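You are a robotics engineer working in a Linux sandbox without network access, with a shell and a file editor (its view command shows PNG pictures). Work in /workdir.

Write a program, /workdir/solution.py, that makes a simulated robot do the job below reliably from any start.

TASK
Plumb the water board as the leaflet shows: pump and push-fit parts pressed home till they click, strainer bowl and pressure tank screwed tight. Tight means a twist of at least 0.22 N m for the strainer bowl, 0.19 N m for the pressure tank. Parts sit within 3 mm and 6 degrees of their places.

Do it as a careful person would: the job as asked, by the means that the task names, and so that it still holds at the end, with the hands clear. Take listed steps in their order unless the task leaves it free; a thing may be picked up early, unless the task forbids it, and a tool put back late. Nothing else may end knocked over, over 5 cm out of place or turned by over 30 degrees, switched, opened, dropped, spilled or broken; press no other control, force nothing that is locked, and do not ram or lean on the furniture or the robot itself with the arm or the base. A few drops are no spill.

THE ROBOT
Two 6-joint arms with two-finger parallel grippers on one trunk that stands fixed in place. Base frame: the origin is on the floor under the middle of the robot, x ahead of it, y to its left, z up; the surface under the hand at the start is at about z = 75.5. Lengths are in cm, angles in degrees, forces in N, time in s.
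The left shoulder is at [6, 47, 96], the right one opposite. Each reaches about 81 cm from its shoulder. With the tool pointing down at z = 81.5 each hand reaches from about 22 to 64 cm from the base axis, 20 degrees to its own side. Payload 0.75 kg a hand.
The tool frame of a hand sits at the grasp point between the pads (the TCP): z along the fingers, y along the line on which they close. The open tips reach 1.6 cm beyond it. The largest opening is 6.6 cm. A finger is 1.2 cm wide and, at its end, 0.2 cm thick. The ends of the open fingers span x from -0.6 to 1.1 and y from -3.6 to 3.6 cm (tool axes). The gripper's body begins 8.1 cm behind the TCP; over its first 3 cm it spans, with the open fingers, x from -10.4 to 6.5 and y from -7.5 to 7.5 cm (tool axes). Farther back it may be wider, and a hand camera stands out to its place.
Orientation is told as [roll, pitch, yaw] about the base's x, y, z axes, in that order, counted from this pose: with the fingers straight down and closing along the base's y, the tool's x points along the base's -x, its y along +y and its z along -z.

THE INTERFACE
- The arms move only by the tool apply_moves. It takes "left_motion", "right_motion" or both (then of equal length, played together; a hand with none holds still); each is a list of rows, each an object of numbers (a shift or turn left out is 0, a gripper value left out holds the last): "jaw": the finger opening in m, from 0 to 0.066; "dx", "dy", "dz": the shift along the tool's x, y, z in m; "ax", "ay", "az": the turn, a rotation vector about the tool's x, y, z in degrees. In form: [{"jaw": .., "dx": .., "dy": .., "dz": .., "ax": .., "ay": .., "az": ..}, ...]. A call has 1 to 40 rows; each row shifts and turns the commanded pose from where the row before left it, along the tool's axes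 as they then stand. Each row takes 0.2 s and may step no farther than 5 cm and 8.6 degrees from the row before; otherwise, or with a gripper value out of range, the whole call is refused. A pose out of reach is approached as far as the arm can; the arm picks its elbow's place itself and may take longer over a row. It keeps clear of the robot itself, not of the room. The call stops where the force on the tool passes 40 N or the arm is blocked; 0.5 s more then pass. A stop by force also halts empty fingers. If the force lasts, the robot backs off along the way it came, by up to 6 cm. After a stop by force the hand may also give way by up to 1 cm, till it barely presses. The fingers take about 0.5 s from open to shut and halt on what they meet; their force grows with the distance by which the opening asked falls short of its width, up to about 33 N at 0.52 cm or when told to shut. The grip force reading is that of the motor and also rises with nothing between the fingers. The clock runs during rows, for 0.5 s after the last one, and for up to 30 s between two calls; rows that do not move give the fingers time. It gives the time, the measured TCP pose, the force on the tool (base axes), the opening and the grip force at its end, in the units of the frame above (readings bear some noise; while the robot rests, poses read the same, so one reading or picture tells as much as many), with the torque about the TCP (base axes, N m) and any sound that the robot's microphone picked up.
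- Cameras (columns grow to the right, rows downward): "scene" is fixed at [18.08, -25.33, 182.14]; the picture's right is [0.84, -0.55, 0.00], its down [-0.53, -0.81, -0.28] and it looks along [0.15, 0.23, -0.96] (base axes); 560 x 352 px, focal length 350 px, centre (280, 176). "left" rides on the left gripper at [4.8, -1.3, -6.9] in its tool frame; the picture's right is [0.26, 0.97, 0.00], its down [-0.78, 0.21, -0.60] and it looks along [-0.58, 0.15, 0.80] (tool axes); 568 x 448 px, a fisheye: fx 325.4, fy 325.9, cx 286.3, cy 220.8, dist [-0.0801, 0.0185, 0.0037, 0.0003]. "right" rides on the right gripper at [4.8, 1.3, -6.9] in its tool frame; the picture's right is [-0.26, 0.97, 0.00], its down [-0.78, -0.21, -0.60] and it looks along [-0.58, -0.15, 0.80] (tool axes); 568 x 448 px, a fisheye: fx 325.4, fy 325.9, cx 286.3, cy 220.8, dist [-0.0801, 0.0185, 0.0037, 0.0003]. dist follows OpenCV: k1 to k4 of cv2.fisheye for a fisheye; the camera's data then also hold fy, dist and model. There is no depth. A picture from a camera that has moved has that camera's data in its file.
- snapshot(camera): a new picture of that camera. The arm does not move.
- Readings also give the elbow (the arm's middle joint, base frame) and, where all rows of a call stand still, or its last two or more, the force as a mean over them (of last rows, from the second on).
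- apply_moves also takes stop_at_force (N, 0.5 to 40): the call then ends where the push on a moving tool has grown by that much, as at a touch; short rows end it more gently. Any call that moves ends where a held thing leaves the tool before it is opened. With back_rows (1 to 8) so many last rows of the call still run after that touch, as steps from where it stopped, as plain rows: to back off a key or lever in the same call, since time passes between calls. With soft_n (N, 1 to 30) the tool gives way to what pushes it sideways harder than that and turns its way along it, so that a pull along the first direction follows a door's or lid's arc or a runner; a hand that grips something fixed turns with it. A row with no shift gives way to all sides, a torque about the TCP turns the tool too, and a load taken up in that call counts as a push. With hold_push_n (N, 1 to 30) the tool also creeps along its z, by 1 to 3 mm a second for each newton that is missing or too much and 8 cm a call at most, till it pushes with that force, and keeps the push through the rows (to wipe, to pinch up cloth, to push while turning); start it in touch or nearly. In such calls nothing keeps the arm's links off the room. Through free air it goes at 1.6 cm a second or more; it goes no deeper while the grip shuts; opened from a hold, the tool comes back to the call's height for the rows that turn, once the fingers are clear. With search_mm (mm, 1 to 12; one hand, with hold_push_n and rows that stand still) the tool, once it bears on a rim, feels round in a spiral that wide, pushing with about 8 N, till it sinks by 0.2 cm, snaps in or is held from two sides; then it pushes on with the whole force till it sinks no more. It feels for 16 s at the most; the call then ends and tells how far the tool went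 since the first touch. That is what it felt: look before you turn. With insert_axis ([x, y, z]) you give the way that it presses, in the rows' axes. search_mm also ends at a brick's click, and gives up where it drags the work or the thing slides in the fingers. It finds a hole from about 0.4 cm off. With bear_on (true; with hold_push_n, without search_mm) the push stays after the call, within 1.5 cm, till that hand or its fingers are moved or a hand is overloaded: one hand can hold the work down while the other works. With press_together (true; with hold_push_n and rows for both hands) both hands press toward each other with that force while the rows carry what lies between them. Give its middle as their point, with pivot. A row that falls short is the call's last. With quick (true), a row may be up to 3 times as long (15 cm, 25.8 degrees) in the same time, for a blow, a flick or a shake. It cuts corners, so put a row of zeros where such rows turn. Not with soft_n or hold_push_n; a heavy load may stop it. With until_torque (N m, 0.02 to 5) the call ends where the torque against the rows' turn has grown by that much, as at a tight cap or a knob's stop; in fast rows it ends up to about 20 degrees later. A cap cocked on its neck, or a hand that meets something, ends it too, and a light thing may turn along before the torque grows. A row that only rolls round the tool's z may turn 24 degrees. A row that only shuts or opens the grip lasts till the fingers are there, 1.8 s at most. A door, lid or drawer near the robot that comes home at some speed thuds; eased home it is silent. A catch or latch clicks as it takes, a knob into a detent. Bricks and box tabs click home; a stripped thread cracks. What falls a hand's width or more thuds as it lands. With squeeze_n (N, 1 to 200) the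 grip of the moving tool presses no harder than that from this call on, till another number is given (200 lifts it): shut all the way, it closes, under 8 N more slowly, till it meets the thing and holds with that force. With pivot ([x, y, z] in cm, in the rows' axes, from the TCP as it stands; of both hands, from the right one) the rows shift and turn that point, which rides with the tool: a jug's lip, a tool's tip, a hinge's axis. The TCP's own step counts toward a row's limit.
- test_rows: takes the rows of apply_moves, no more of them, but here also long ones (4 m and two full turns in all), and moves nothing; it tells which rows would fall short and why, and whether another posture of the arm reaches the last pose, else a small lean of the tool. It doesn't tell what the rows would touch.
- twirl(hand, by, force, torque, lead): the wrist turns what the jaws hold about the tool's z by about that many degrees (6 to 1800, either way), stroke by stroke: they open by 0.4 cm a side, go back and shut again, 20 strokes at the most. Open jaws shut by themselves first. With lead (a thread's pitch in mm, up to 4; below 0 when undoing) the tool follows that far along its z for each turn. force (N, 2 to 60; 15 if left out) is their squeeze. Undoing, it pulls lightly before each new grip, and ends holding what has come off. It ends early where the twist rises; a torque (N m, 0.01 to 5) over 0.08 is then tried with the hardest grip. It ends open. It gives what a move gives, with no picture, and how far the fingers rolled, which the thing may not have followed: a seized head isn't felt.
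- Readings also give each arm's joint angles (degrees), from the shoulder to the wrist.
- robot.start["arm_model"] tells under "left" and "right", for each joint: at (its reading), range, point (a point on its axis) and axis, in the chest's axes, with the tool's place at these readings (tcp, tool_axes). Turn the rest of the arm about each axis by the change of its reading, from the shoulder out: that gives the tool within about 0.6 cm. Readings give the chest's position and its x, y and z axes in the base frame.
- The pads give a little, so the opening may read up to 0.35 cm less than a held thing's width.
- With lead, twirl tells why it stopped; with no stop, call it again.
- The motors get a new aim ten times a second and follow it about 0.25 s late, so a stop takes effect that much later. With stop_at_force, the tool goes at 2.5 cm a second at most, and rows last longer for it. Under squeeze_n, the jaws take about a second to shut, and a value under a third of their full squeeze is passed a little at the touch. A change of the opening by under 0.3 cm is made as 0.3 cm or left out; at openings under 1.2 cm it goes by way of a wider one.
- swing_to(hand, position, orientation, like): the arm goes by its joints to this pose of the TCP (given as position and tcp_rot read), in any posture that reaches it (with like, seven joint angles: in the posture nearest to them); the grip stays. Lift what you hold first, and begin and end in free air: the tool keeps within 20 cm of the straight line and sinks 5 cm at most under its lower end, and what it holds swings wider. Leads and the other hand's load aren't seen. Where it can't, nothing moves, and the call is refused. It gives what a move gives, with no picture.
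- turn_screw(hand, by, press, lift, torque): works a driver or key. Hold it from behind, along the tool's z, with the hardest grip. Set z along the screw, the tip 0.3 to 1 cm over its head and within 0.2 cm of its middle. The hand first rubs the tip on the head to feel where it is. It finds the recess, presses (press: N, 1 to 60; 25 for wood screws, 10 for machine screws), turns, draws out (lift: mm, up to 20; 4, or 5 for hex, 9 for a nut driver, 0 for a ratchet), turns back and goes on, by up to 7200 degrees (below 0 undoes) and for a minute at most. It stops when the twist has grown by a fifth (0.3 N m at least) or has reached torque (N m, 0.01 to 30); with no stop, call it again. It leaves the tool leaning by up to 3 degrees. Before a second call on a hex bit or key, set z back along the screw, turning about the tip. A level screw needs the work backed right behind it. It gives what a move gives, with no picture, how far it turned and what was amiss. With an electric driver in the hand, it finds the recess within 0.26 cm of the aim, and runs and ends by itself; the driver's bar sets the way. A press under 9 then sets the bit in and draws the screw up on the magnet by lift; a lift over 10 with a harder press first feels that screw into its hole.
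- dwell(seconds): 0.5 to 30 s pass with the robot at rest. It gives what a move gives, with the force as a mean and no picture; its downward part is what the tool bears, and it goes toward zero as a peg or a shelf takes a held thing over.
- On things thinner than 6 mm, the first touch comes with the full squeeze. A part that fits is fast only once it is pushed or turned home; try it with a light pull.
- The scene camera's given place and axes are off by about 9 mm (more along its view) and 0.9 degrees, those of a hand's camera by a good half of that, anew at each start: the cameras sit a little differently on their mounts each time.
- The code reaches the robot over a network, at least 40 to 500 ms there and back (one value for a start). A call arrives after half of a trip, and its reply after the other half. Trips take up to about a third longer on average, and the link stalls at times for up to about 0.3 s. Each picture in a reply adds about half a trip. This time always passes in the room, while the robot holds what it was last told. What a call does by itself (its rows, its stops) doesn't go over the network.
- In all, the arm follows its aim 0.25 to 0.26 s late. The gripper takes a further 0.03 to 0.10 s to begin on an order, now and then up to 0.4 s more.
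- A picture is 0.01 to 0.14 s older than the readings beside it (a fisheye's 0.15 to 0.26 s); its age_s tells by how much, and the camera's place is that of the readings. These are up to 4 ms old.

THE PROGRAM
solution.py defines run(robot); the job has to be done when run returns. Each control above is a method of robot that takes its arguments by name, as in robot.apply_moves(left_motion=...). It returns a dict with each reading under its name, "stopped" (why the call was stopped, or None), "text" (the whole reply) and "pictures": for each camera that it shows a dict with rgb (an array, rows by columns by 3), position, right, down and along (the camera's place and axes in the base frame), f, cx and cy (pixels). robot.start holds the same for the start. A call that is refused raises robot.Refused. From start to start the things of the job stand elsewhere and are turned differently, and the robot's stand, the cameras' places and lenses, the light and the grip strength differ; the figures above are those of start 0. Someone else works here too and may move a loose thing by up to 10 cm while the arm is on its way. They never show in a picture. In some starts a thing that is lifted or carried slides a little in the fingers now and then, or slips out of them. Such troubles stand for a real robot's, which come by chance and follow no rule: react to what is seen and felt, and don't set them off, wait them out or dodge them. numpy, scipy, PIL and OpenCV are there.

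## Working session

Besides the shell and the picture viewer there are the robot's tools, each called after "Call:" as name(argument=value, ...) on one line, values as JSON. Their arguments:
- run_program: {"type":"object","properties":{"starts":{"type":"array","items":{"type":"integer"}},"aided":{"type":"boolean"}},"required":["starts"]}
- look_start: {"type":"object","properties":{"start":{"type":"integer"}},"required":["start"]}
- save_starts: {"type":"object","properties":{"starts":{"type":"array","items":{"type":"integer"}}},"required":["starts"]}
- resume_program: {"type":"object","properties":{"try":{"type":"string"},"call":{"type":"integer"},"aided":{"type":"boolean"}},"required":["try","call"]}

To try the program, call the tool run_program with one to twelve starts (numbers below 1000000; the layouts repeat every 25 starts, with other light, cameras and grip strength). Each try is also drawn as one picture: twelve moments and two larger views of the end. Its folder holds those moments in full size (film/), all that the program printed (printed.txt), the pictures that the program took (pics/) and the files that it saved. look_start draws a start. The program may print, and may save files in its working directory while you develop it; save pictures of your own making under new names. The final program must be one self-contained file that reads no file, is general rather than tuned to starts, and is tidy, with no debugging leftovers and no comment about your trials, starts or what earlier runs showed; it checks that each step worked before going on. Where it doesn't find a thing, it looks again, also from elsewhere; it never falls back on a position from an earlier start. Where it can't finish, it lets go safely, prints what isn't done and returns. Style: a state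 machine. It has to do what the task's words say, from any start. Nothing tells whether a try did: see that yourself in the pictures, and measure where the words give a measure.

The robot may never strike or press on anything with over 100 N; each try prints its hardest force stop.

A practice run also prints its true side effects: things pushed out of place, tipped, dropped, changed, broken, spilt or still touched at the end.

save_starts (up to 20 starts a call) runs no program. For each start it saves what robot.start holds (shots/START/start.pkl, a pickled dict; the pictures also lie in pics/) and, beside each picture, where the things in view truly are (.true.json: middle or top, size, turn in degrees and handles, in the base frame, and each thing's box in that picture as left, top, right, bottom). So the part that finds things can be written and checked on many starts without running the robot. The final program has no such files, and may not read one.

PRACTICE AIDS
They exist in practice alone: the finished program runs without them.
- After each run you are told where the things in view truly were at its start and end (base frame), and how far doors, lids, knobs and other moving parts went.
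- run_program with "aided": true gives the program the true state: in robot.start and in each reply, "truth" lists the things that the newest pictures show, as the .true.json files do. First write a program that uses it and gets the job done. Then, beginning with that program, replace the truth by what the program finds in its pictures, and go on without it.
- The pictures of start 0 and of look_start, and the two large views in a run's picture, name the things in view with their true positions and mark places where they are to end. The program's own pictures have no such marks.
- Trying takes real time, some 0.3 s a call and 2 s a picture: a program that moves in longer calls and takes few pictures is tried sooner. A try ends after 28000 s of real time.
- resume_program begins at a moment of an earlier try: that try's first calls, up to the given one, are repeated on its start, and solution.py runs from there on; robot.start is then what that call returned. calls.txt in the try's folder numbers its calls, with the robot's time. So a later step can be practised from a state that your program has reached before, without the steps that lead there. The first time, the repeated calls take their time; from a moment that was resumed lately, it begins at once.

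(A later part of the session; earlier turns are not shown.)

```bash
cd /workdir; python3 tmp/w.py 040 9 48 170 'anchor|creep|sink|settle|spot|dipped|seen|touch' 1 | grep -E ">l|TROUBLE|STOP|==" | cut -c1-120 | head -70; grep -E "^(86|120) " runs/040_start9/moves.txt | cut -c1-420
```

```text
51 == lift pump
52 == inspect pump
53 == align pump
55 >l 16 go/travel q75,51,77,-67,65,119 a-q 0.1,-0.3,-1.2,-0.1,-0.1,0.1
57 == dip pump
60 TROUBLE no clear route for left arm
60 == recover pump
61 == lift pump
62 == inspect pump
63 == align pump
65 >l 2 go/travel q75,51,76,-67,66,119 a-q -0.2,-2.8,-0.6,-0.3,0.2,-0.1
67 == dip pump
70 TROUBLE no clear route for left arm
70 == recover pump
71 == lift pump
72 == inspect pump
73 == align pump
75 >l 2 go/travel q75,51,76,-67,66,119 a-q 0.1,-0.4,0.2,-0.3,-0.2,0.3
77 == dip pump
82 TROUBLE no clear route for left arm
82 == recover pump
83 == lift pump
84 == inspect pump
85 == align pump
86 >r 2 go/travel q49,53,52,3,73,-46 a-q 0.4,-5.4,1.5,-0.2,-3.2,-0.2 STOP
86 TROUBLE right arm stopped in row 2 (right hand): force on tool passed its limit at 40 N
86 == recover pump
87 == lift pump
88 == inspect pump
89 == align pump
92 >l 2 go/travel q75,50,76,-67,66,119 a-q -0.1,-2.2,-0.6,-0.4,0.2,0.3
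94 == dip pump
98 TROUBLE no clear route for left arm
101 >r 21 go/travel q49,50,53,2,72,-46 a-q -55.9,-16.5,32.1,-3.3,-22.6,34.2 STOP
102 >l 16 go/park q11,-25,114,-1,70,1 a-q -0.8,-1.8,0.8,0.9,-0.5,-0.8
103 >r 17 go/park q47,50,58,2,72,-42 a-q -36.7,-77.2,56.8,-2.1,-2.3,42.7 ? STOP
103 == choose pump
103 == pick ring
104 >l 8 go/travel q22,24,99,2,61,34 a-q 0.2,-1.5,0.5,0.4,-1.4,0.3
106 >l 8 line/take q22,28,101,2,56,34 a-q 0.1,-1.5,1.5,0.5,-1.6,-0.1
108 >l 7 nudge/settle q21,28,101,2,55,33 a-q 0.0,-3.2,1.3,0.6,-1.2,-0.2
109 >l 1 nudge/settle q22,28,102,2,54,34 a-q 0.1,-3.3,1.1,0.7,-1.1,-0.5
110 >l 1 nudge/settle q22,28,102,2,54,34 a-q 0.1,-3.4,1.3,0.6,-1.3,-0.5
111 >l 3 nudge/creep q22,28,103,3,51,33 a-q 0.1,-2.8,1.2,0.6,-1.3,-0.4
112 >l 6 nudge/creep q22,30,103,3,51,33 a-q 0.1,-1.2,0.2,0.4,-0.9,-0.2
113 >l 3 nudge/creep q21,31,103,3,50,33 a-q 0.2,-1.2,0.4,0.4,-1.2,0.1
114 >l 1 nudge/settle q21,31,103,3,51,33 a-q 0.2,-1.3,0.1,0.3,-0.3,0.2
115 >l 1 nudge/settle q21,31,102,3,51,33 a-q 0.2,-1.3,-0.0,0.5,-0.3,0.1
116 >l 1 nudge/settle q21,31,102,3,51,33 a-q 0.2,-1.4,0.1,0.5,-0.3,0.0
117 >l 2 take/pick q21,31,102,3,51,33 a-q 0.2,-1.5,0.4,0.5,-0.8,-0.1
117 == lift ring
118 >l 16 line/lift q21,26,101,3,58,34 a-q 0.2,-3.3,0.2,0.6,-0.6,-0.2
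118 == inspect ring
119 == align ring
120 >r 29 go/park q47,50,58,2,75,-42 a-q -36.7,-77.0,57.3,-2.3,-5.2,42.7 ? STOP
120 TROUBLE right arm stopped in row 5 (right hand): force on tool passed its limit at 40 N
120 == recover ring
121 >l 2 holding/recover q21,26,101,3,58,34 a-q 0.2,-3.2,0.4,0.6,-0.7,-0.2
123 == inspect ring
124 == align ring
126 >l 10 go/travel q42,36,85,2,66,1 a-q 0.6,-2.5,-0.7,-0.5,-0.1,0.6
130 == drop ring
131 >l 4 line/hover q42,36,85,2,64,1 a-q 0.3,-3.3,0.6,-0.4,-0.8,0.7
132 >l 1 nudge/settle q42,36,85,2,64,1 a-q 0.3,-3.3,0.5,-0.4,-0.6,0.6
133 >l 1 nudge/settle q42,36,85,2,64,1 a-q 0.4,-3.6,0.6,-0.5,-0.7,0.7
136 >l 1 line/hover q42,36,85,2,64,2 a-q 0.6,-3.1,0.7,-0.6,-1.0,1.0
139 >l 2 nudge/settle q43,36,86,2,62,2 a-q 0.3,-3.0,0.5,-0.4,-0.7,0.7
139 == release ring
140 >l 2 let_go/release q43,36,86,2,62,2 a-q 0.3,-3.0,0.5,-0.4,-0.9,0.7
141 >l 7 line/let_go q43,35,85,2,67,2 a-q 0.3,-4.9,-0.2,-0.4,-0.5,0.5
86 right 2 t156.3 [43.12, -3.13, 81.61] F[-16.4, -17.5, -4.5] T[0.15, -0.29, 0.0] w4.79 g32.8 stopped in row 2 (right hand): the force on the tool passed its limit at 40 N (the readings are from after the stop); the commanded pose is now the measured one {"right joints allow a turn about the tool's z of": [220.0, -130.0], 'stops so far': '1, the hardest at 40 N', 'stopped in row 2 (right hand)': 'the force on the too
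120 right 29 t212.2 [42.83, -6.83, 81.64] F[-4.1, -4.3, -2.9] T[-0.24, 0.24, 0.0] w4.79 g33.0 stopped in row 5 (right hand): the force on the tool passed its limit at 40 N (the readings are from after the stop); the commanded pose is now the measured one {"right joints allow a turn about the tool's z of": [210.0, -130.0], 'stops so far': '4, the hardest at 40 N', 'stopped in row 5 (right hand)': 'the force on the too
```

```bash
cd /workdir; python3 tmp/w.py 040 9 74 104 'anchor|creep' 1 | cut -c1-130; sed -n '/^8[0-6] /p' runs/040_start9/moves.txt | cut -c1-110
```

```text
74 >r 2 go/travel q49,50,54,3,69,-46 a-q -0.1,-3.0,0.1,0.2,-0.4,-0.3
75 >l 2 go/travel q75,51,76,-67,66,119 a-q 0.1,-0.4,0.2,-0.3,-0.2,0.3
77 spot .65 n=168 ste=-.1,-.4,-.1,.0,.0,-.0 pic=16 err=[.70 .38 .06] tilt 1.1/0
77 == dip pump
78 >r 10 line/hover q49,53,54,4,68,-47 a-q -0.2,-1.2,-0.2,0.3,-0.2,-0.3
78 settle miss=[.03 .06 .31] tilt=.27 str=-.2,.9,.2,.3,-.0,-.3 tri=.0,.0,.0,.0,.0,.0
79 >r 2 nudge/settle q49,53,54,4,68,-47 a-q -0.2,-1.3,-1.2,0.2,0.3,-0.2
79 settle miss=[.18 .21 .42] tilt=.73 str=-.1,.8,-.7,.1,.4,-.2 tri=-.0,.0,-.2,.0,.1,-.0
80 >r 1 nudge/settle q49,53,53,4,69,-47 a-q -0.2,-1.4,-0.7,0.2,-0.0,-0.2
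82 TROUBLE no clear route for left arm
82 == recover pump
83 >r 2 holding/recover q49,53,53,4,69,-47 a-q -0.1,-1.6,-0.3,0.2,-0.1,-0.2
83 == lift pump
84 >r 17 line/lift q49,53,50,4,74,-46 a-q -0.1,-5.8,-1.2,0.0,0.4,0.1
84 == inspect pump
85 spot .68 n=84 ste=.3,.7,-.1,-.0,.0,.0 pic=17 err=[.66 .36 .03] tilt 3.6/3
85 way fix 2.82 lean=8.74 w=4.79
85 == align pump
86 >r 2 go/travel q49,53,52,3,73,-46 a-q 0.4,-5.4,1.5,-0.2,-3.2,-0.2 STOP
86 TROUBLE right arm stopped in row 2 (right hand): force on tool passed its limit at 40 N
86 == recover pump
87 >r 2 holding/recover q49,53,52,3,73,-46 a-q -0.0,-2.1,-0.3,0.0,-0.3,0.0 ?
87 == lift pump
88 >r 16 line/lift q49,53,48,3,79,-46 a-q 0.1,-5.2,-0.0,-0.2,-0.4,0.1 ?
88 == inspect pump
89 spot .67 n=82 ste=.0,-.1,-.1,.0,.0,-.0 pic=18 err=[.62 .42 .07] tilt 5.3/5
89 way fix 2.83 lean=8.70 w=4.79
89 == align pump
90 >r 2 go/travel q49,52,52,3,70,-46 a-q 0.4,-4.5,0.6,-0.1,-0.8,-0.1 ?
92 >l 2 go/travel q75,50,76,-67,66,119 a-q -0.1,-2.2,-0.6,-0.4,0.2,0.3
94 spot .62 n=172 ste=.0,.1,.0,-.0,.1,-.0 pic=21 err=[.69 .38 .00] tilt 1.1/1
94 == dip pump
95 >r 4 line/hover q49,52,54,3,68,-47 a-q -0.1,-2.7,-0.4,0.2,-0.2,0.1
95 settle miss=[-.15 -.03 -.44] tilt=.59 str=-.1,-.6,.0,.1,-.1,.1 tri=.0,.0,.0,.0,.0,.0
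96 >r 2 nudge/settle q49,52,56,3,66,-47 a-q 0.2,-2.6,-0.7,0.2,0.1,0.4
96 settle miss=[.01 .17 .22] tilt=.48 str=.2,-.5,-.1,.2,.1,.3 tri=.0,.0,-.2,.0,.1,.1
98 TROUBLE no clear route for left arm
98 SKIP pump [([43.5, -3.2, 80.3], 0, -90.0)]
99 >r 2 holding/finish q49,52,56,3,66,-47 a-q 0.1,-2.5,-0.9,0.2,0.2,0.4
100 >r 14 line/lift q49,50,53,3,72,-46 a-q 0.1,-4.4,-0.7,0.1,-0.2,0.1
101 >r 21 go/travel q49,50,53,2,72,-46 a-q -55.9,-16.5,32.1,-3.3,-22.6,34.2 STOP
102 >l 16 go/park q11,-25,114,-1,70,1 a-q -0.8,-1.8,0.8,0.9,-0.5,-0.8
103 >r 17 go/park q47,50,58,2,72,-42 a-q -36.7,-77.2,56.8,-2.1,-2.3,42.7 ? STOP
103 == choose pump
103 == pick ring
103 take left h(0, 0, .2) d0.4 u0 r0 at=[43.82 33.13 77.25] tilt=.10
104 >l 8 go/travel q22,24,99,2,61,34 a-q 0.2,-1.5,0.5,0.4,-1.4,0.3
80 right 1 t141.5 [43.49, -2.51, 81.11] F[-18.4, -18.6, -4.0] T[0.16, -0.28, -0.02] w4.79 g32.9 None {"right j
83 right 2 t150.9 [43.6, -2.46, 81.09] F[-9.3, -10.0, -3.9] T[0.02, -0.17, -0.03] w4.79 g33.2 None {"right joi
84 right 17 t155.0 [43.24, -2.99, 82.22] F[11.7, 13.5, -18.2] T[0.27, -0.17, -0.01] w4.79 g33.2 None {"right j
86 right 2 t156.3 [43.12, -3.13, 81.61] F[-16.4, -17.5, -4.5] T[0.15, -0.29, 0.0] w4.79 g32.8 stopped in row 2
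```

```bash
cd /workdir; wc -l src/*; cat src/70_job*
```

```text
    23 src/00_head.py
     2 src/05_trace.py
   121 src/10_math.py
   201 src/20_solids.py
   151 src/30_parts.py
   150 src/35_jobs.py
   207 src/40_fit.py
   192 src/50_arm.py
   248 src/55_rig.py
   208 src/60_eyes.py
   202 src/62_find.py
   284 src/65_plan.py
   546 src/70_job.py
  2535 total
# ---------------------------------------------------------------- the job

# Where each camera looks in the survey: x, y to its own side, tilt, heading and roll.
SURVEY = [(44, 2, 10, 0, 0), (31, 14, 0, 0, -30), (44, 22, 30, 45, 70), (29, 33, 0, 0, 0), (29, 52, 0, 0, 30),
          (49, 42, 0, 0, 0), (66, 33, 15, 0, 0), (64, 12, 30, -25, -45), (57, -2, 32, 5, 10)]
UNSEEN = Body('unseen', Shape([box((22, 95), (-75, 75), (TABLE, 88.5), WOOD)]), np.eye(4))
PATIENCE = 8                             # setbacks with one part before the job is given up
DIPS = 9                                 # tries at a seat's mouth before the grip is thought over
PUSHES = (9, 16, 22, 28, 35, 42, 50)     # N, tried in turn till a part clicks
THREAD = 800                             # degrees that a thread takes at least
TWIST = 0.4                              # N m at which a thread is left


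class Lost(Trouble):
    """The part isn't where it was believed to be."""


class Job:
    """The state machine. Each state is a method that returns the next one."""

    def __init__(self, robot):
        self.rig = Rig(robot)
        self.eyes = Eyes(self.rig)
        self.board = self.eyes.board
        self.planner = Planner(self.rig, self.board)
        self.parts = make_parts()
        self.stands = Body('rack', rack_shape()), Body('holder', holder_shape())
        self.part = self.parts[0]
        self.arm = self.source = self.way = self.seat = self.hold = self.swing = self.trouble = None
        self.watched, self.dips, self.beside = False, 0, np.zeros(2)

    def step(self, state):
        try:
            return state()
        except (Trouble, self.rig.robot.Refused) as trouble:
            trace('TROUBLE', str(trouble)[:150])
            self.trouble = trouble
            self.part.setbacks += 1
            if state == self.finish:
                return None
            return self.recover if self.part.setbacks <= PATIENCE else self.finish

    # -- finding things

    def look_round(self):
        rig, views, bodies = self.rig, [], self.rig.bodies
        rig.bodies = [UNSEEN, *bodies]
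        try:
            for arm in (rig.right, rig.left):
                views.append(self.eyes.view(arm))
                for x, y, tilt, swung, roll in SURVEY:
                    target = np.array([x, -arm.sign * y, RACK_TOP])
                    look = (turn(Z, heading(target - arm.shoulder) + arm.sign * swung) @ turn(Y, -tilt)
                            @ pose(FINGERS_DOWN) @ turn(Z, arm.sign * roll))
                    posture = arm.solve(shift(target) @ look @ shift(-arm.mount[:3, 3] - 30 * SIGHT))
                    if rig.gaps(arm.balls(posture, OPEN), [UNSEEN]) > 1.5:
                        rig.travel(arm, posture, OPEN)
                        views.append(self.eyes.view(arm))
                rig.park(arm)
        finally:
            rig.bodies = bodies
        return views

    def survey(self):
        """Looks over the whole table, and finds everything that isn't fitted yet."""
        views = self.look_round()
        if not self.rig.bodies:
            self.eyes.orient(views)
        self.rig.bodies = known = [self.board, Body('wall', wall_shape(), self.board.pose)]
        known += [part for part in self.parts if part.fitted or part.threaded]
        rack, holder = self.stands
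        survey = Survey(views, known)
        for stand, x, y, z in ((rack, 0, 32, RACK_TOP), (holder, 11, -34, RACK_TOP),
                               (Body('leaflet', leaflet_shape()), 24, 0, TABLE)):
            survey.find_stand(stand, shift(*(self.board.position[:2] + (x, y)), z))
            known.append(stand)
        for part in self.parts:
            if part not in known and any(survey.find_at_home(part, home) for home in homes(part, rack, holder)):
                known.append(part)
        for sure in (0.25, 0):
            survey = Survey(views, known)
            for part in sorted(self.parts, key=lambda part: -part.shape.reach):
                if part not in known and survey.find_part(part) > part.faint + sure:
                    known.append(part)
        for part in self.parts:
            if part not in known:
                part.pose = None
                known.append(part)
        return self.choose

    def locate(self):
        """Looks for the part from several sides, round where it last was."""
        part, rig, views = self.part, self.rig, []
        target = np.r_[part.middle[:2], RACK_TOP + 1]
        part.pose = None
        arm = min(rig.arms, key=lambda arm: norm(arm.shoulder - target))
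        for _ in range(5):
            def merit(sights):
                used = [unit(target - view.position) for view in views]
                return norm(sights) / 8 + 3 * unit(sights)[:, 2] + sum(4 * np.exp(-(angle(sights, u) / 25) ** 2) for u in used)
            rig.travel(arm, self.planner.viewpoint(arm, target, (23, 28, 34), merit, clear=6), OPEN)
            views.append(self.eyes.view(arm))
        survey = Survey(views, [body for body in rig.bodies if body.pose is not None])
        if any(survey.find_at_home(part, home) for home in homes(part, *self.stands)) or survey.find_part(part) > part.faint + 0.1:
            trace('located', part.middle)
            return self.choose
        part.pose = None
        return self.survey

    def choose(self):
        waiting = [part for part in self.parts if not part.fitted]
        if not waiting:
            return self.finish
        self.part, self.seat = waiting[0], self.seat if waiting[0].threaded else None
        return self.regrip if self.part.threaded else self.pick

    # -- getting hold of a part

    def take(self, arm, grip, handle):
        """Closes the hand on the part with this grip, looking twice on the way."""
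        part, rig, giver = self.part, self.rig, self.rig.other(arm)
        trace('take', arm.side, handle=handle, at=part.middle, tilt=angle(part.pose[:3, 2], Z))
        rig.travel(arm, arm.solve(backed(part.pose @ grip, APPROACH, handle.rise)), handle.opening)
        for reach in (1.4, 0.5):
            view, before = self.eyes.view(arm), part.pose
            if giver.load:
                options = translations(grid(*3 * [steps(reach / 2, reach / 6)])) @ part.pose
                share = self.eyes.spot(part, [view], options, tied(part, shift(part.middle), 2, reach / 3))
                giver.grip = inverse(part.pose) @ giver.tool
            else:
                share = self.eyes.spot_standing(part, view, reach)
            if share < part.faint * (1 if reach > 1 else 0.7):
                raise Lost(f'the {part.name} is not in its place')
            if not part.folds:
                part.pose = shift(part.position - before[:3, 3]) @ swing(before[:3, 3], before[:3, 2], part.pose[:3, 2]) @ before
            if reach > 1:
                rig.line(arm, backed(part.pose @ grip, 3.2, handle.rise), 0.15)
        axis = unit((part.pose @ grip)[:3, 2] - handle.rise * Z)
        rig.settle(arm, backed(part.pose @ grip, 2.6, handle.rise), axis=axis, within=0.15)
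        if rig.creep(arm, part.pose @ grip, PAD, axis, 0.9):
            rig.settle(arm, part.pose @ grip, axis=axis, within=0.1, tries=3)
        elif norm((part.pose @ grip - arm.tool)[:3, 3]) > 0.45:
            raise Lost(f'the fingers met something at the {part.name}')
        miss = offset(grip @ shift(PAD), inverse(part.pose) @ arm.tool @ shift(PAD))
        rig.grip(arm, *part.pinch)
        trace('gripped', miss=miss, width=arm.width, wanted=handle.diameter, lean=angle(grip[:3, 2], -Z), tilt=angle(axis, -Z), q=arm.joints)
        if not part.holds(arm.width, handle):
            raise Lost(f'the fingers missed the {part.name}')
        closing, square = grip[:3, 1], np.cross(grip[:3, 1], handle.axis)
        miss -= np.r_[square * (miss[:3] @ square), closing * (miss[3:] @ closing)]
        giver.load, arm.load, arm.handle, arm.grip = None, part, handle, nudged(grip @ shift(PAD), miss) @ shift(-PAD)
        self.arm, part.leans = arm, False

    def let_go(self, arm):
        """Opens the fingers a little and draws the hand back."""
        arm.load = None
        self.rig.grip(arm, min(arm.width + 1.1, OPEN))
        self.rig.line(arm, arm.tool @ shift(0, 0, -APPROACH / 2), 0.15)

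    def pick(self):
        if self.part.pose is None:
            raise Lost(f'the {self.part.name} has not been seen')
        self.take(*self.planner.pick_for(self.part))
        self.source = self.arm.tool
        return self.lift

    def lift(self):
        if self.is_at_seat():
            self.draw_out()
        self.rig.line(self.arm, shift(0, 0, HOVER + 1) @ self.arm.tool, 0.08)
        return self.inspect

    def inspect(self):
        """Looks how the part lies in the hand, and decides how to go on with it."""
        arm, part = self.arm, self.part
        view = self.eyes.view(arm)
        if self.eyes.spot_held(arm, [view], arm.tool, 0.6) < part.faint:
            self.eyes.spot_held(arm, [view], arm.tool, 1.5)
        self.way = self.planner.way_on(arm, part, arm.grip, arm.handle, self.planner.seat_costs(part))
        trace('way', self.way.kind, self.way.cost, lean=angle(arm.grip[:3, 2], -Z), w=arm.width)
        return {'fix': self.align, 'pass': self.hand_over, 'lay': self.set_down, None: self.put_back}[self.way.kind]

    def hand_over(self):
        giver, grips = self.arm, self.part.grips
        self.rig.travel(giver, giver.solve(self.way.place @ giver.grip))
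        self.eyes.spot_held(giver, [self.eyes.view(giver)], giver.tool, 0.6)
        self.take(self.rig.other(giver), grips.poses[self.way.index], grips.handles[self.way.index])
        self.let_go(giver)
        self.rig.line(giver, giver.tool @ shift(0, 0, -APPROACH / 2))
        return self.inspect

    def lay(self, tool):
        """Lowers the hand to this pose or till its load touches down, and lets go."""
        arm = self.arm
        self.rig.travel(arm, arm.solve(shift(0, 0, HOVER) @ tool))
        self.rig.creep(arm, shift(0, 0, -0.3) @ tool, PAD, -Z, 0.9)
        trace('laid', miss=offset(tool, arm.tool), F=arm.force)
        self.let_go(arm)

    def set_down(self):
        """Lays the part where it can be picked up better."""
        self.lay(self.way.place @ self.arm.grip)
        self.part.pose = self.way.place
        return self.again

    def again(self):
        self.part.setbacks += 1
        return self.pick if self.part.setbacks <= PATIENCE else self.finish

    def put_back(self):
        self.lay(self.source)
        raise Lost(f'the {self.part.name} could not be used as it was held')

    # -- bringing it to its seat

    def height(self):
        """How far the part is above its seat."""
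        return self.part.position[2] - self.seat[2, 3]

    def aside(self):
        """How far the part is beside its seat."""
        return self.part.position[:2] - self.seat[:2, 3]

    def is_at_seat(self):
        return self.seat is not None and norm(self.aside()) < 1.5

    def over(self, height):
        """The tool's pose with the part so far above its seat."""
        return shift(*self.beside, height) @ self.seat @ self.arm.grip

    @property
    def foot(self):
        """The part's lower end, in the tool frame."""
        return inverse(self.arm.grip)[:3, 3]

    def watch(self, across):
        """Has the other camera look on from the side, as squarely across this direction as it can."""
        other, across = self.rig.other(self.arm), unit(across * (1, 1, 0))
        self.rig.travel(other, self.planner.viewpoint(
            other, self.seat[:3, 3] + (self.part.depth + 0.5) * Z, (14, 18, 23, 29, 36),
            lambda sights: norm(sights) / 6 + 4 * (unit(sights) @ across) ** 2 + 8 * unit(sights)[:, 2] ** 2, [self.part]), OPEN)

    def measure(self, reach, twice=False):
        """Finds the held part's pose against the board with both cameras, the other one from one side or from two."""
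        arm, other = self.arm, self.rig.other(self.arm)
        if self.rig.is_parked(other) or not self.watched:
            self.watch(np.cross(self.over(0)[:3, 1], Z))
        views, self.watched = [self.eyes.view(arm), self.eyes.view(other)], True
        if twice:
            self.watch(views[1].position - self.seat[:3, 3])
            views.append(self.eyes.view(other))
        views = [view for view in views if self.eyes.anchor(view) or view.arm is arm]
        hand = views[0].pose @ inverse(arm.mount)
        arm.grip = arm.grip @ inverse(arm.bias)
        seen = any(self.eyes.spot_held(arm, views, hand, size) > self.part.faint for size in (reach, 1.5))
        arm.bias = inverse(hand) @ arm.tool
        arm.grip = arm.grip @ arm.bias
        arm.follow()
        return seen

    def align(self):
        """Holds the part over its seat."""
        arm, self.seat = self.arm, self.way.place
        self.watched, self.dips, self.beside = False, 0, np.zeros(2)
        self.rig.travel(arm, arm.solve(self.over(self.part.depth + HOVER)))
        arm.bias = np.eye(4)
        self.measure(0.8)
        if arm.slack(arm.solve(self.over(0))) < 0:
            return self.inspect
        return self.drop if self.part.joint == 'drop' else self.dip

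    def draw_out(self):
        """Pulls the part clear of its seat. A steady pull doesn't wedge it as a straight move would."""
        for force in (3, 5, 8, 12, 16):
            if self.height() < self.part.depth + 0.1:
                self.rig.bear(self.arm, self.arm.tool, -force, self.foot)
                self.show(f'drawn {force}')

    def hover(self, height, twice=False):
        """Holds the part still so far over its seat, and measures where it truly is."""
        self.rig.line(self.arm, self.over(height), 0.1)
        self.rig.settle(self.arm, self.over(height), self.foot, within=0.2, tries=2)
        self.measure(0.4, twice)

    def dip(self):
        """Tries the part at its seat's mouth.

        After a miss it aims a little to the side on which the part went down, and later farther round each time.
        """
        arm, part, rig, count = self.arm, self.part, self.rig, max(self.dips - 2, 0)
        lowest = np.clip(part.pose[:2, 2], -0.07, 0.07) * (self.dips > 0)
        self.draw_out()
        if self.dips == DIPS:
            raise Trouble(f'the {part.name} does not go in')
        self.hover(part.depth + 1.1, twice=self.dips > 0 or part.broad)
        self.dips += 1
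        self.beside = lowest + 0.09 * np.sqrt(count) * turn(Z, 137.5 * count + 90 * part.setbacks)[:2, 0]
        mouth, arc = self.over(part.depth), unit(arm.arc(part.position))
        rig.line(arm, shift(-0.55 * arc) @ mouth, 0.08)
        rig.settle(arm, shift(-0.4 * arc) @ mouth, self.foot, arc)
        self.show(f'over {self.dips}')
        rig.heard = ''
        rig.sink(arm, self.foot, self.height() - part.depth + 0.2)
        self.show('touch')
        return self.enter

    def enter(self):
        """Leans on the part till all of its lower end is in the seat's mouth. A broad one may tip in the fingers instead."""
        arm, part = self.arm, self.part
        for force in (3, 6, 6):
            self.rig.bear(arm, self.over(self.height() - 0.1), force, self.foot)
            self.show('dipped')
            if norm(self.aside()) > 0.6:
                break
            if part.broad and self.height() < part.depth - part.sink:
                seen = self.measure(0.5)
                self.show('seen')
                if not seen and self.dips < 3 or angle(part.pose[:3, 2], Z) > 4:
                    break
            if carry(part.pose, part.sole)[:, 2].max() < self.seat[2, 3] + part.depth - part.sink:
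                return {'push': self.press, 'set': self.settle_in, 'screw': self.start_thread}[part.joint]
        return self.dip

    def show(self, tag):
        trace(tag, h=self.height(), xy=self.aside(), tilt=offset(self.seat, self.part.pose)[:3], F=self.arm.force,
              T=self.arm.torque, w=self.arm.width, s=self.rig.heard)

    # -- fixing it

    def press(self):
        """Pushes harder and harder till the part clicks. After a force stop only a brisk push gets farther."""
        arm, part, rig, pace = self.arm, self.part, self.rig, 0.12
        rig.park(rig.other(arm))
        for force in PUSHES:
            if 'snap' in rig.heard or self.height() < -0.8 or norm(self.aside()) > 0.8:
                break
            try:
                rig.bear(arm, self.over(min(self.height() - 0.1, 0.3)), force, self.foot, pace)
            except Halted as e:
                pace = 1.0
                trace('the', str(e)[:90])
            self.show(f'F{force}')
        rig.bear(arm, arm.tool, 0, self.foot, 0.4)
        if 'snap' not in rig.heard:
            raise Trouble(f'the {part.name} did not click')
        self.let_go(arm)
        return self.done

    def drop(self):
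        """Centres a ring just over its neck, where the fingers can't follow, and lets it fall."""
        for height in (1.2, 0.6):
            self.hover(self.part.depth + height)
        self.rig.settle(self.arm, self.over(self.part.depth), self.foot, tries=7)
        self.show('in')
        return self.release

    def settle_in(self):
        """Lowers a part that only rests in its seat."""
        self.rig.creep(self.arm, self.over(0.1), self.foot, -Z, 0.4)
        self.show('in')
        return self.release

    def release(self):
        """Lets go, and looks whether the part lies in its seat."""
        arm, part = self.arm, self.part
        self.let_go(arm)
        views = [self.eyes.view(each) for each in (arm, self.rig.other(arm))]
        views = [view for view in views if self.eyes.anchor(view) or view.arm is arm]
        part.pose = self.seat
        tilts = [np.eye(4), *(turn(axis, 15) for axis in turn(Z, np.arange(0, 360, 45))[:, :3, 0])]
        places = translations(grid(steps(0.6, 0.2), steps(0.6, 0.2), np.arange(-0.3, 1.6, 0.3))) @ self.seat
        share = self.eyes.spot(part, views, np.concatenate([places @ tilt for tilt in tilts]), stiffness(8, 0.6))
        self.show('rests')
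        if share < part.faint:
            raise Lost(f'the {part.name} does not lie in its seat')
        if norm(self.aside()) < 0.35 and self.height() < 0.45 and angle(part.pose[:3, 2], Z) < 8:
            return self.done
        part.leans = True
        return self.again

    def swing_to(self, spin, **options):
        """Turns the hand round the seat's axis to the spin, which counts from the grip's own."""
        arm, centre = self.arm, self.seat[:3, 3]
        spins = np.linspace(self.spin(), spin, int(abs(spin - self.spin()) / 8) + 2)[1:]
        hold = shift(0, 0, arm.tool[2, 3] - self.hold[2, 3]) @ self.hold if arm.load else self.hold
        self.rig.move(arm, arm.solve(turn_about(centre, Z, spins) @ hold), **options)

    def spin(self):
        middle = sum(self.swing) / 2
        return middle + wrap(heading((self.arm.tool @ inverse(self.hold))[:3, 0]) - middle)

    def stroke(self, spin, pace):
        """Turns the part towards the spin; tells whether its twist stopped the hand."""
        start = self.spin()
        try:
            self.swing_to(spin, pace=pace, push=3, until_torque=TWIST)
            return False
        except Twisted:
            return True
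        finally:
            self.part.turned += start - self.spin()
            self.show(f'turned {self.part.turned:.0f}')

    def start_thread(self):
        """Turns the part in a little, and tries with a light pull whether its thread has caught."""
        arm, part, rig = self.arm, self.part, self.rig
        rig.park(rig.other(arm))
        self.hold = self.over(0.4)
        self.swing = self.planner.swing_range(arm, self.hold, self.seat[:3, 3])
        trace('swing', *map(int, self.swing))
        part.threaded = True
        self.stroke(max(self.swing[0], -120), 0.6)
        before = self.height()
        rig.bear(arm, arm.tool, -np.clip(0.8 / arm.softness(part.position, Z), 4, 9), self.foot)
        self.show('pulled')
        if self.height() - before < 0.3:
            return self.screw
        part.threaded, part.turned = False, 0
        self.draw_out()
        rig.line(arm, shift(0, 0, part.depth + 1.3 - self.height()) @ arm.tool, 0.1)
        self.swing_to(0)
        return self.dip

    def screw(self):
        """Turns the part stroke by stroke, till it stops the hand and proves tight."""
        part, proofs, limit = self.part, 0, self.part.turned + 2000
        idle = 0.1 + 0.4 * norm(self.hold[:2, 2])
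        while proofs < (1 if part.turned > THREAD else 3):
            if part.turned > limit:
                raise Trouble(f'the {part.name} does not get tight')
            if self.spin() - self.swing[0] < 25:
                self.wind_back()
            late = part.turned + self.spin() - self.swing[0] > THREAD
            stopped = self.stroke(self.swing[0], 0.5 if late else 1.0)
            if not stopped and not late:
                idle = max(idle, self.arm.torque[2])
            proofs = proofs + 1 if stopped and self.is_tight(idle) else 0
        self.let_go(self.arm)
        return self.done

    def is_tight(self, idle):
        """Turns on in short steps with a new grip; tells whether the twist rises well over that of idle turning."""
        self.wind_back(max(self.swing[0] + 30 - self.spin(), 5))
        for _ in range(4):
            self.swing_to(self.spin() - 7, pace=0.4, push=3)
            self.part.turned += 7
            self.show(f'tried {idle:.2f}')
            if self.arm.torque[2] > idle + TWIST:
                return True
        return False

    def wind_back(self, by=360):
        """Opens the fingers, turns them back and takes hold again."""
        arm, part, rig = self.arm, self.part, self.rig
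        rig.bear(arm, arm.tool, 0, self.foot, 0.3)
        arm.load, part.pose = None, shift(0, 0, 0.4) @ self.seat
        rig.grip(arm, min(arm.handle.diameter + 1.1, OPEN))
        spin = min(self.spin() + by, self.swing[1])
        self.swing_to(spin, pace=2.5 if self.hold[2, 2] < -0.97 else 1.0)
        rig.settle(arm, turn_about(self.seat[:3, 3], Z, spin) @ self.hold, within=0.12, tries=2)
        rig.grip(arm, *part.pinch)
        if not part.holds(arm.width, arm.handle):
            part.threaded = False
            raise Lost(f'the {part.name} has left its thread')
        arm.load, arm.grip = part, inverse(part.pose) @ arm.tool

    def regrip(self):
        """Takes hold of a part that is on its thread already."""
        part = self.part
        part.pose = shift(0, 0, 0.4) @ self.seat
        seats = self.planner.seat_costs(part)
        costs = {arm: self.planner.pick_costs(arm, part, part.grips) + seats[arm] for arm in self.rig.arms}
        arm = min(costs, key=lambda arm: costs[arm].min())
        part.threaded, index = False, costs[arm].argmin()
        self.take(arm, part.grips.poses[index], part.grips.handles[index])
        part.threaded = True
        return self.start_thread

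    def done(self):
        self.part.fitted, self.part.pose = True, self.seat
        return self.choose

    # -- setbacks and the end

    def holding(self):
        """The arm that still has the part between its fingers, if any."""
        for arm in self.rig.arms:
            if arm.load:
                self.rig.grip(arm, *self.part.pinch)
                if self.part.holds(arm.width, arm.handle):
                    return arm
                arm.load = None
        return None

    def withdraw(self, arm):
        """Frees an empty hand that may be touching something."""
        if self.rig.clearance(arm, arm.joints[None], arm.width)[0] < 1.5:
            with contextlib.suppress(Trouble):
                self.let_go(arm)

    def recover(self):
        """Goes on with the part if it is still in hand; else frees the hands and looks for it."""
        holder = None if self.part.threaded else self.holding()
        for arm in self.rig.arms:
            arm.trim = np.zeros(6)
            if arm is not holder:
                arm.load = None
                self.withdraw(arm)
        if holder:
            self.arm = holder
            if self.is_at_seat() and self.height() < self.part.depth - self.part.sink and self.part.setbacks % 3:
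                return self.look_again
            return self.lift if self.rig.clearance(holder, holder.joints[None], holder.width)[0] < 2 else self.inspect
        if self.part.threaded:
            return self.regrip
        return self.survey if self.part.pose is None else self.locate

    def look_again(self):
        """Measures a part that is part way in, to go on from there."""
        self.measure(0.8, twice=True)
        return self.enter

    def finish(self):
        """Lays down what is still in hand, and takes the hands away."""
        with contextlib.suppress(Trouble):
            self.arm = None if self.part.threaded or self.part.fitted else self.holding()
            if self.arm:
                self.lift()
                way = self.planner.resting_place(self.arm, self.part, self.arm.grip, self.arm.width,
                                                 self.planner.seat_costs(self.part))
                self.lay(way.place @ self.arm.grip if way.kind else self.source)
        for arm in self.rig.arms:
            if not arm.load or self.part.threaded:
                self.withdraw(arm)
        for arm in sorted(self.rig.arms, key=lambda arm: arm is self.arm):
            with contextlib.suppress(Trouble):
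                self.rig.park(arm)


def run(robot):
    job = Job(robot)
    state = job.survey
    while state:
        state = job.step(state)
    waiting = [part.name for part in job.parts if not part.fitted]
    print(f"Not done: {', '.join(waiting)} ({job.trouble})." if waiting else 'The water board is plumbed.')
```

```bash
cd /workdir; cat src/55_rig*
```

```text
# ---------------------------------------------------------------- moving among things

HOME = np.array([10, -25, 115, 0, 70, 0], float)
TRUNK = np.array([15.0, 82.0])           # the upper front edge of the robot's body: x and z


class Trouble(Exception):
    """A step can't go on as planned."""


class Halted(Trouble):
    """The robot has cut a move short."""


class Twisted(Halted):
    """A turning hand has met the torque at which it was to stop."""


def ball_gaps(balls, others):
    """The smallest gap between each set of balls and one other set."""
    gaps = cdist(balls[..., :3].reshape(-1, 3), others[:, :3]) - others[:, 3]
    return (gaps.min(1).reshape(balls.shape[:-1]) - balls[..., 3]).min(-1)


class Rig:
    """Both arms, the things around them, and the moves that keep clear of those."""

    def __init__(self, robot):
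        self.robot = robot
        self.left, self.right = self.arms = [Arm(side, robot.start) for side in ('left', 'right')]
        self.bodies = []
        self.heard = ''

    def other(self, arm):
        return self.right if arm is self.left else self.left

    # -- clearance

    def gaps(self, balls, skip=(), within=3.0):
        """The smallest gap between each set of balls and the trunk, the table or the things on it."""
        flat = balls.reshape(-1, 4)
        trunk = norm(np.maximum(flat[:, [0, 2]] - TRUNK, 0)) - 2.5
        gaps = np.minimum(np.minimum(flat[:, 2] - TABLE, trunk) - flat[:, 3], within)
        for body in self.bodies:
            if body.pose is not None and body not in skip:
                near = np.flatnonzero(norm(flat[:, :3] - body.middle) - flat[:, 3] < body.shape.reach + gaps)
                if len(near):
                    gaps[near] = body.distance(flat[near, :3], gaps[near] + flat[near, 3]) - flat[near, 3]
        return gaps.reshape(balls.shape[:-1]).min(-1)

    def clearance(self, arm, postures, width, skip=()):
        """The gap between an arm with its load and everything else, at each of a stack of postures."""
        balls, other = arm.balls(postures, width), self.other(arm)
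        if arm.load:
            marks = np.c_[carry(inverse(arm.grip), arm.load.shape.marks), np.zeros(len(arm.load.shape.marks))]
            balls = np.concatenate([balls, placed(arm.forward(postures), marks)], -2)
        gaps = self.gaps(balls, [arm.load, *skip])
        return gaps if other in skip else np.minimum(gaps, ball_gaps(balls, other.balls(other.joints, other.width)))

    # -- calls

    def play(self, arm, rows, **options):
        """Plays the rows; raises Trouble if the robot stops short."""
        for first in range(0, len(rows), 40):
            self.hear(arm, self.robot.apply_moves(**{f'{arm.side}_motion': rows[first:first + 40]}, **options))

    def hear(self, arm, reply):
        self.heard += reply.get('heard') or ''
        for each in self.arms:
            each.read(reply)
        if reply['stopped'] or any('out of reach' in key for key in reply):
            arm.aim, arm.aim_known = arm.joints + arm.lag(arm.joints), False
            reason = reply['stopped'] or 'fell short'
            raise (Twisted if 'torque' in reason else Halted)(f'the {arm.side} arm {reason}')

    def fix_aim(self, arm):
        """Tells the arm its aim outright, as rows only ever shift it."""
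        tool = arm.nominal(arm.aim)
        angles = Rotation.from_matrix(tool[:3, :3] @ FINGERS_DOWN).as_euler('xyz', degrees=True)
        with contextlib.suppress(self.robot.Refused):
            self.hear(arm, self.robot.swing_to(hand=arm.side, position=tool[:3, 3].tolist(), orientation=angles.tolist(),
                                               like=np.insert(arm.joints, 2, 0).tolist()))
            arm.aim_known = True

    def move(self, arm, postures, pace=1.0, jaw=None, push=0, **options):
        """Moves through the postures, leading each joint by what its friction holds back, and pushing down so hard."""
        aims, here, lead = [], arm.joints, np.clip(arm.strain, -PLAY, PLAY)
        for posture in postures:
            extra = arm.give(posture, -push * Z, arm.nominal(posture)[:3, 3])
            way = posture - here + extra
            wanted = np.where(np.abs(way) > 0.03, PLAY * np.sign(way), lead)
            if pace < 0.5 and np.abs(wanted - lead).max() > 0.6:
                aims.append(here + arm.lag(here) + 0.15 * lead + 0.85 * wanted)
            aims.append(posture + arm.lag(posture) + wanted + extra)
            here, lead = posture, wanted
        rows, before = arm.rows_to(aims, pace), arm.joints
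        if jaw is not None:
            rows[max(len(rows) // 2, len(rows) - 4)]['jaw'] = jaw / 100
        self.play(arm, rows + [{}] * (pace > 0.1), **options, **({'quick': True} if pace > 1 else {}))
        return np.sign(lead) * ((arm.joints - before) * np.sign(lead) > 0.15)

    def line(self, arm, goal, pace=0.2):
        """Moves the tool straight to the goal."""
        start, step = arm.tool, offset(arm.tool, goal)
        count = int(np.ceil(max(norm(step[3:]) / 2.5, norm(step[:3]) / 8, 0.1)))
        postures = arm.solve(np.array([nudged(start, step * (k + 1) / count) for k in range(count)]))
        if arm.slack(postures).min() < -4:
            raise Trouble('a straight move is out of reach')
        self.move(arm, postures, pace)

    def nudge(self, arm, goal, point, axis, pace=0.08):
        """One small step that brings a point of the hand to where the goal has it; tells which joints slid.

        The shoulder is slow to reverse, so it keeps its way where a slight tilt or a slight miss
        along the axis allows it.
        """
        at = carry(arm.tool, point)
        miss = np.r_[offset(arm.tool, goal)[:3], carry(goal, point) - at]
        weights = np.zeros((6, 6))
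        weights[:3, :3], weights[3:, 3:] = np.eye(3) / 0.6, np.eye(3) / 0.03 - np.outer(axis, axis) * (1 / 0.03 - 1 / 0.12)
        matrix, options = weights @ arm.jacobian(arm.joints, at), []
        for free in ([0, 1, 2, 3, 4, 5], [0, 2, 3, 4, 5]):
            step = np.zeros(6)
            step[free] = np.linalg.lstsq(np.vstack([matrix[:, free], np.eye(len(free)) / 3]),
                                         np.r_[weights @ miss, np.zeros(len(free))], rcond=None)[0]
            options.append((norm(matrix @ step - weights @ miss) ** 2 + 5 * (step[1] * arm.strain[1] < 0), step))
        return self.move(arm, [arm.joints + min(options, key=lambda option: option[0])[1]], pace)

    def settle(self, arm, goal, point=PAD, axis=Z, within=0.06, tries=5):
        """Nudges the hand in free air till the point is at its goal, above all across the axis."""
        for _ in range(tries):
            miss = carry(goal, point) - carry(arm.tool, point)
            trace('settle', miss=miss, tilt=apart(arm.tool, goal)[1], strain=arm.strain, trim=arm.trim)
            if norm(np.cross(miss, axis)) < within and abs(miss @ axis) < 0.25 and apart(arm.tool, goal)[1] < 1.2:
                return
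            slid = self.nudge(arm, goal, point, axis)
            if norm(carry(goal, point) - carry(arm.tool, point)) > 1.1:
                raise Trouble(f'something is in the way of the {arm.side} arm')
            arm.learn(slid)

    def creep(self, arm, goal, point, axis, stride, pace=0.08):
        """Advances along the axis to the goal in short steps that keep the course; False if something is in the way."""
        def left():
            return (carry(goal, point) - carry(arm.tool, point)) @ axis

        mark, lag = left(), max(6 * arm.softness(carry(arm.tool, point), axis), 0.25)
        while left() > 0.15:
            mark = max(mark - stride if mark > 1.3 * stride else min(mark - 0.15, 0), left() - max(stride, 1.2 * lag))
            slid = self.nudge(arm, shift(-mark * axis) @ goal, point, axis, pace)
            trace('creep', mark=mark, miss=carry(shift(-mark * axis) @ goal, point) - carry(arm.tool, point), F=arm.force, lag=lag)
            if left() > mark + lag or (axis[2] < -0.9 and arm.force[2] > 11 and left() > mark + 0.1):
                return False
            if left() < mark + 0.15:
                arm.learn(slid)
        return True

    def sink(self, arm, point, by):
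        """Lowers a point of the hand by so much, or till it touches, with the shoulder alone: the other joints move in jerks."""
        level, aim = carry(arm.tool, point)[2] - by, arm.aim - arm.strain
        aim[1] += PLAY[1]
        while arm.strain[1] < PLAY[1] + 0.6 and (at := carry(arm.tool, point))[2] > level:
            aim = aim + SHOULDER * min((level - at[2]) / arm.arc(at)[2] + 0.05, 0.3)
            self.play(arm, arm.rows_to([aim], 0.08) + [{}])
            trace('sink', left=carry(arm.tool, point)[2] - level, strain=arm.strain)

    def grip(self, arm, jaw, squeeze=200):
        """Works the fingers, and waits till they are at rest."""
        for _ in range(8):
            before = arm.width
            self.play(arm, [{'jaw': jaw / 100}] + [{}] * (1 if squeeze > 8 else 4), squeeze_n=squeeze)
            if squeeze > 8 or abs(arm.width - before) < 0.04:
                return

    def bear(self, arm, goal, force, point, pace=0.12):
        """Aims at the goal, and so far beyond it that the point of the hand pushes down with the force."""
        posture = arm.solve(goal)
        push = arm.give(posture, -force * Z, carry(goal, point))
        lead = PLAY * np.clip((posture - arm.joints + push) / 0.1, -1, 1)
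        self.play(arm, arm.rows_to([posture + arm.lag(posture) + lead + push], pace) + [{}])

    # -- routes

    def travel(self, arm, goal, jaw=None):
        """Goes to the posture by a clear route, after the other arm has made way if need be."""
        other, ends = self.other(arm), arm.joints + np.linspace(0.2, 1, 9)[:, None] * (goal - arm.joints)
        if not other.load and ball_gaps(arm.balls(ends, OPEN), other.balls(other.joints, other.width)).min() < 2:
            self.park(other)
        self.go(arm, goal, jaw)
        if not arm.aim_known and self.clearance(arm, arm.joints[None], arm.width)[0] > 2:
            self.fix_aim(arm)

    def go(self, arm, goal, jaw=None):
        """Takes a roomy route if there is one, else a narrow one slowly."""
        for margin, pace in ((2.5, 0.8 if arm.load else 1.0), (1.5, 0.45), (0.7, 0.25)):
            postures = self.route(arm, goal, max(arm.width, jaw or 0), margin)
            if postures is not None:
                return self.move(arm, postures, pace, jaw)
        raise Trouble(f'no clear route for the {arm.side} arm')

    @staticmethod
    def waypoints(arm, ends):
        """Postures behind, above and round both ends of a route, and high over its middle."""
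        random, lifts = np.random.default_rng(0), np.array([(0, -1, 0, 0, 0.5, 0), (0, -1.5, 1, 0, 0.3, 0)])
        backs = translations(np.outer((3, 6, 10, 16), -Z))
        found = [arm.solve(tool @ backs) for tool in arm.forward(ends)]
        found += [ends + size * lift for size in (4, 8, 14, 22, 32) for lift in lifts]
        found += [ends + random.normal(size=(2, 6)) * 5 + random.uniform(0, 12) * lifts[1] for _ in range(14)]
        found += [ends.mean(0) + random.normal(size=(12, 6)) * 15 + 35 * lifts[1]]
        return np.clip(np.vstack(found), *JOINT_LIMITS)

    def route(self, arm, goal, width, margin):
        """The shortest way to the posture that keeps the margin, except near its ends."""
        ends = np.array([arm.joints, goal])
        tips, room = arm.forward(ends)[:, :3, 3], self.clearance(arm, ends, width)

        def clear(postures):
            away = norm(arm.forward(postures)[:, None, :3, 3] - tips)
            wanted = np.minimum((np.minimum(room, 0.6 * margin) - 0.15 + 0.06 * margin * away).min(1), margin)
            return self.clearance(arm, postures, width) >= wanted

        @functools.cache
        def passable(first, last):
            shares = np.linspace(0, 1, int(np.ceil(lengths[first, last] / 2)) + 2)[1:-1, None]
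            return clear(nodes[first] + shares * (nodes[last] - nodes[first])).all()

        nodes = self.waypoints(arm, ends)
        nodes = np.vstack([ends, nodes[clear(nodes)]])
        lengths = np.abs(nodes - nodes[:, None]) @ (1.2, 1.2, 0.9, 0.3, 0.4, 0.2) + 2
        for _ in range(150):
            onward, path = dijkstra(lengths, indices=1, return_predecessors=True)[1], [0]
            if onward[0] < 0:
                break
            while path[-1] != 1:
                path.append(onward[path[-1]])
            blocked = next((edge for edge in zip(path, path[1:]) if not passable(*edge)), None)
            if not blocked:
                return nodes[path[1:]]
            lengths[blocked] = lengths[blocked[::-1]] = np.inf
        return None

    @staticmethod
    def is_parked(arm):
        return np.abs(arm.joints - HOME)[:3].max() < 5

    def park(self, arm):
        """Draws the arm up and out of the other's way."""
        if not self.is_parked(arm):
            self.go(arm, HOME)
```

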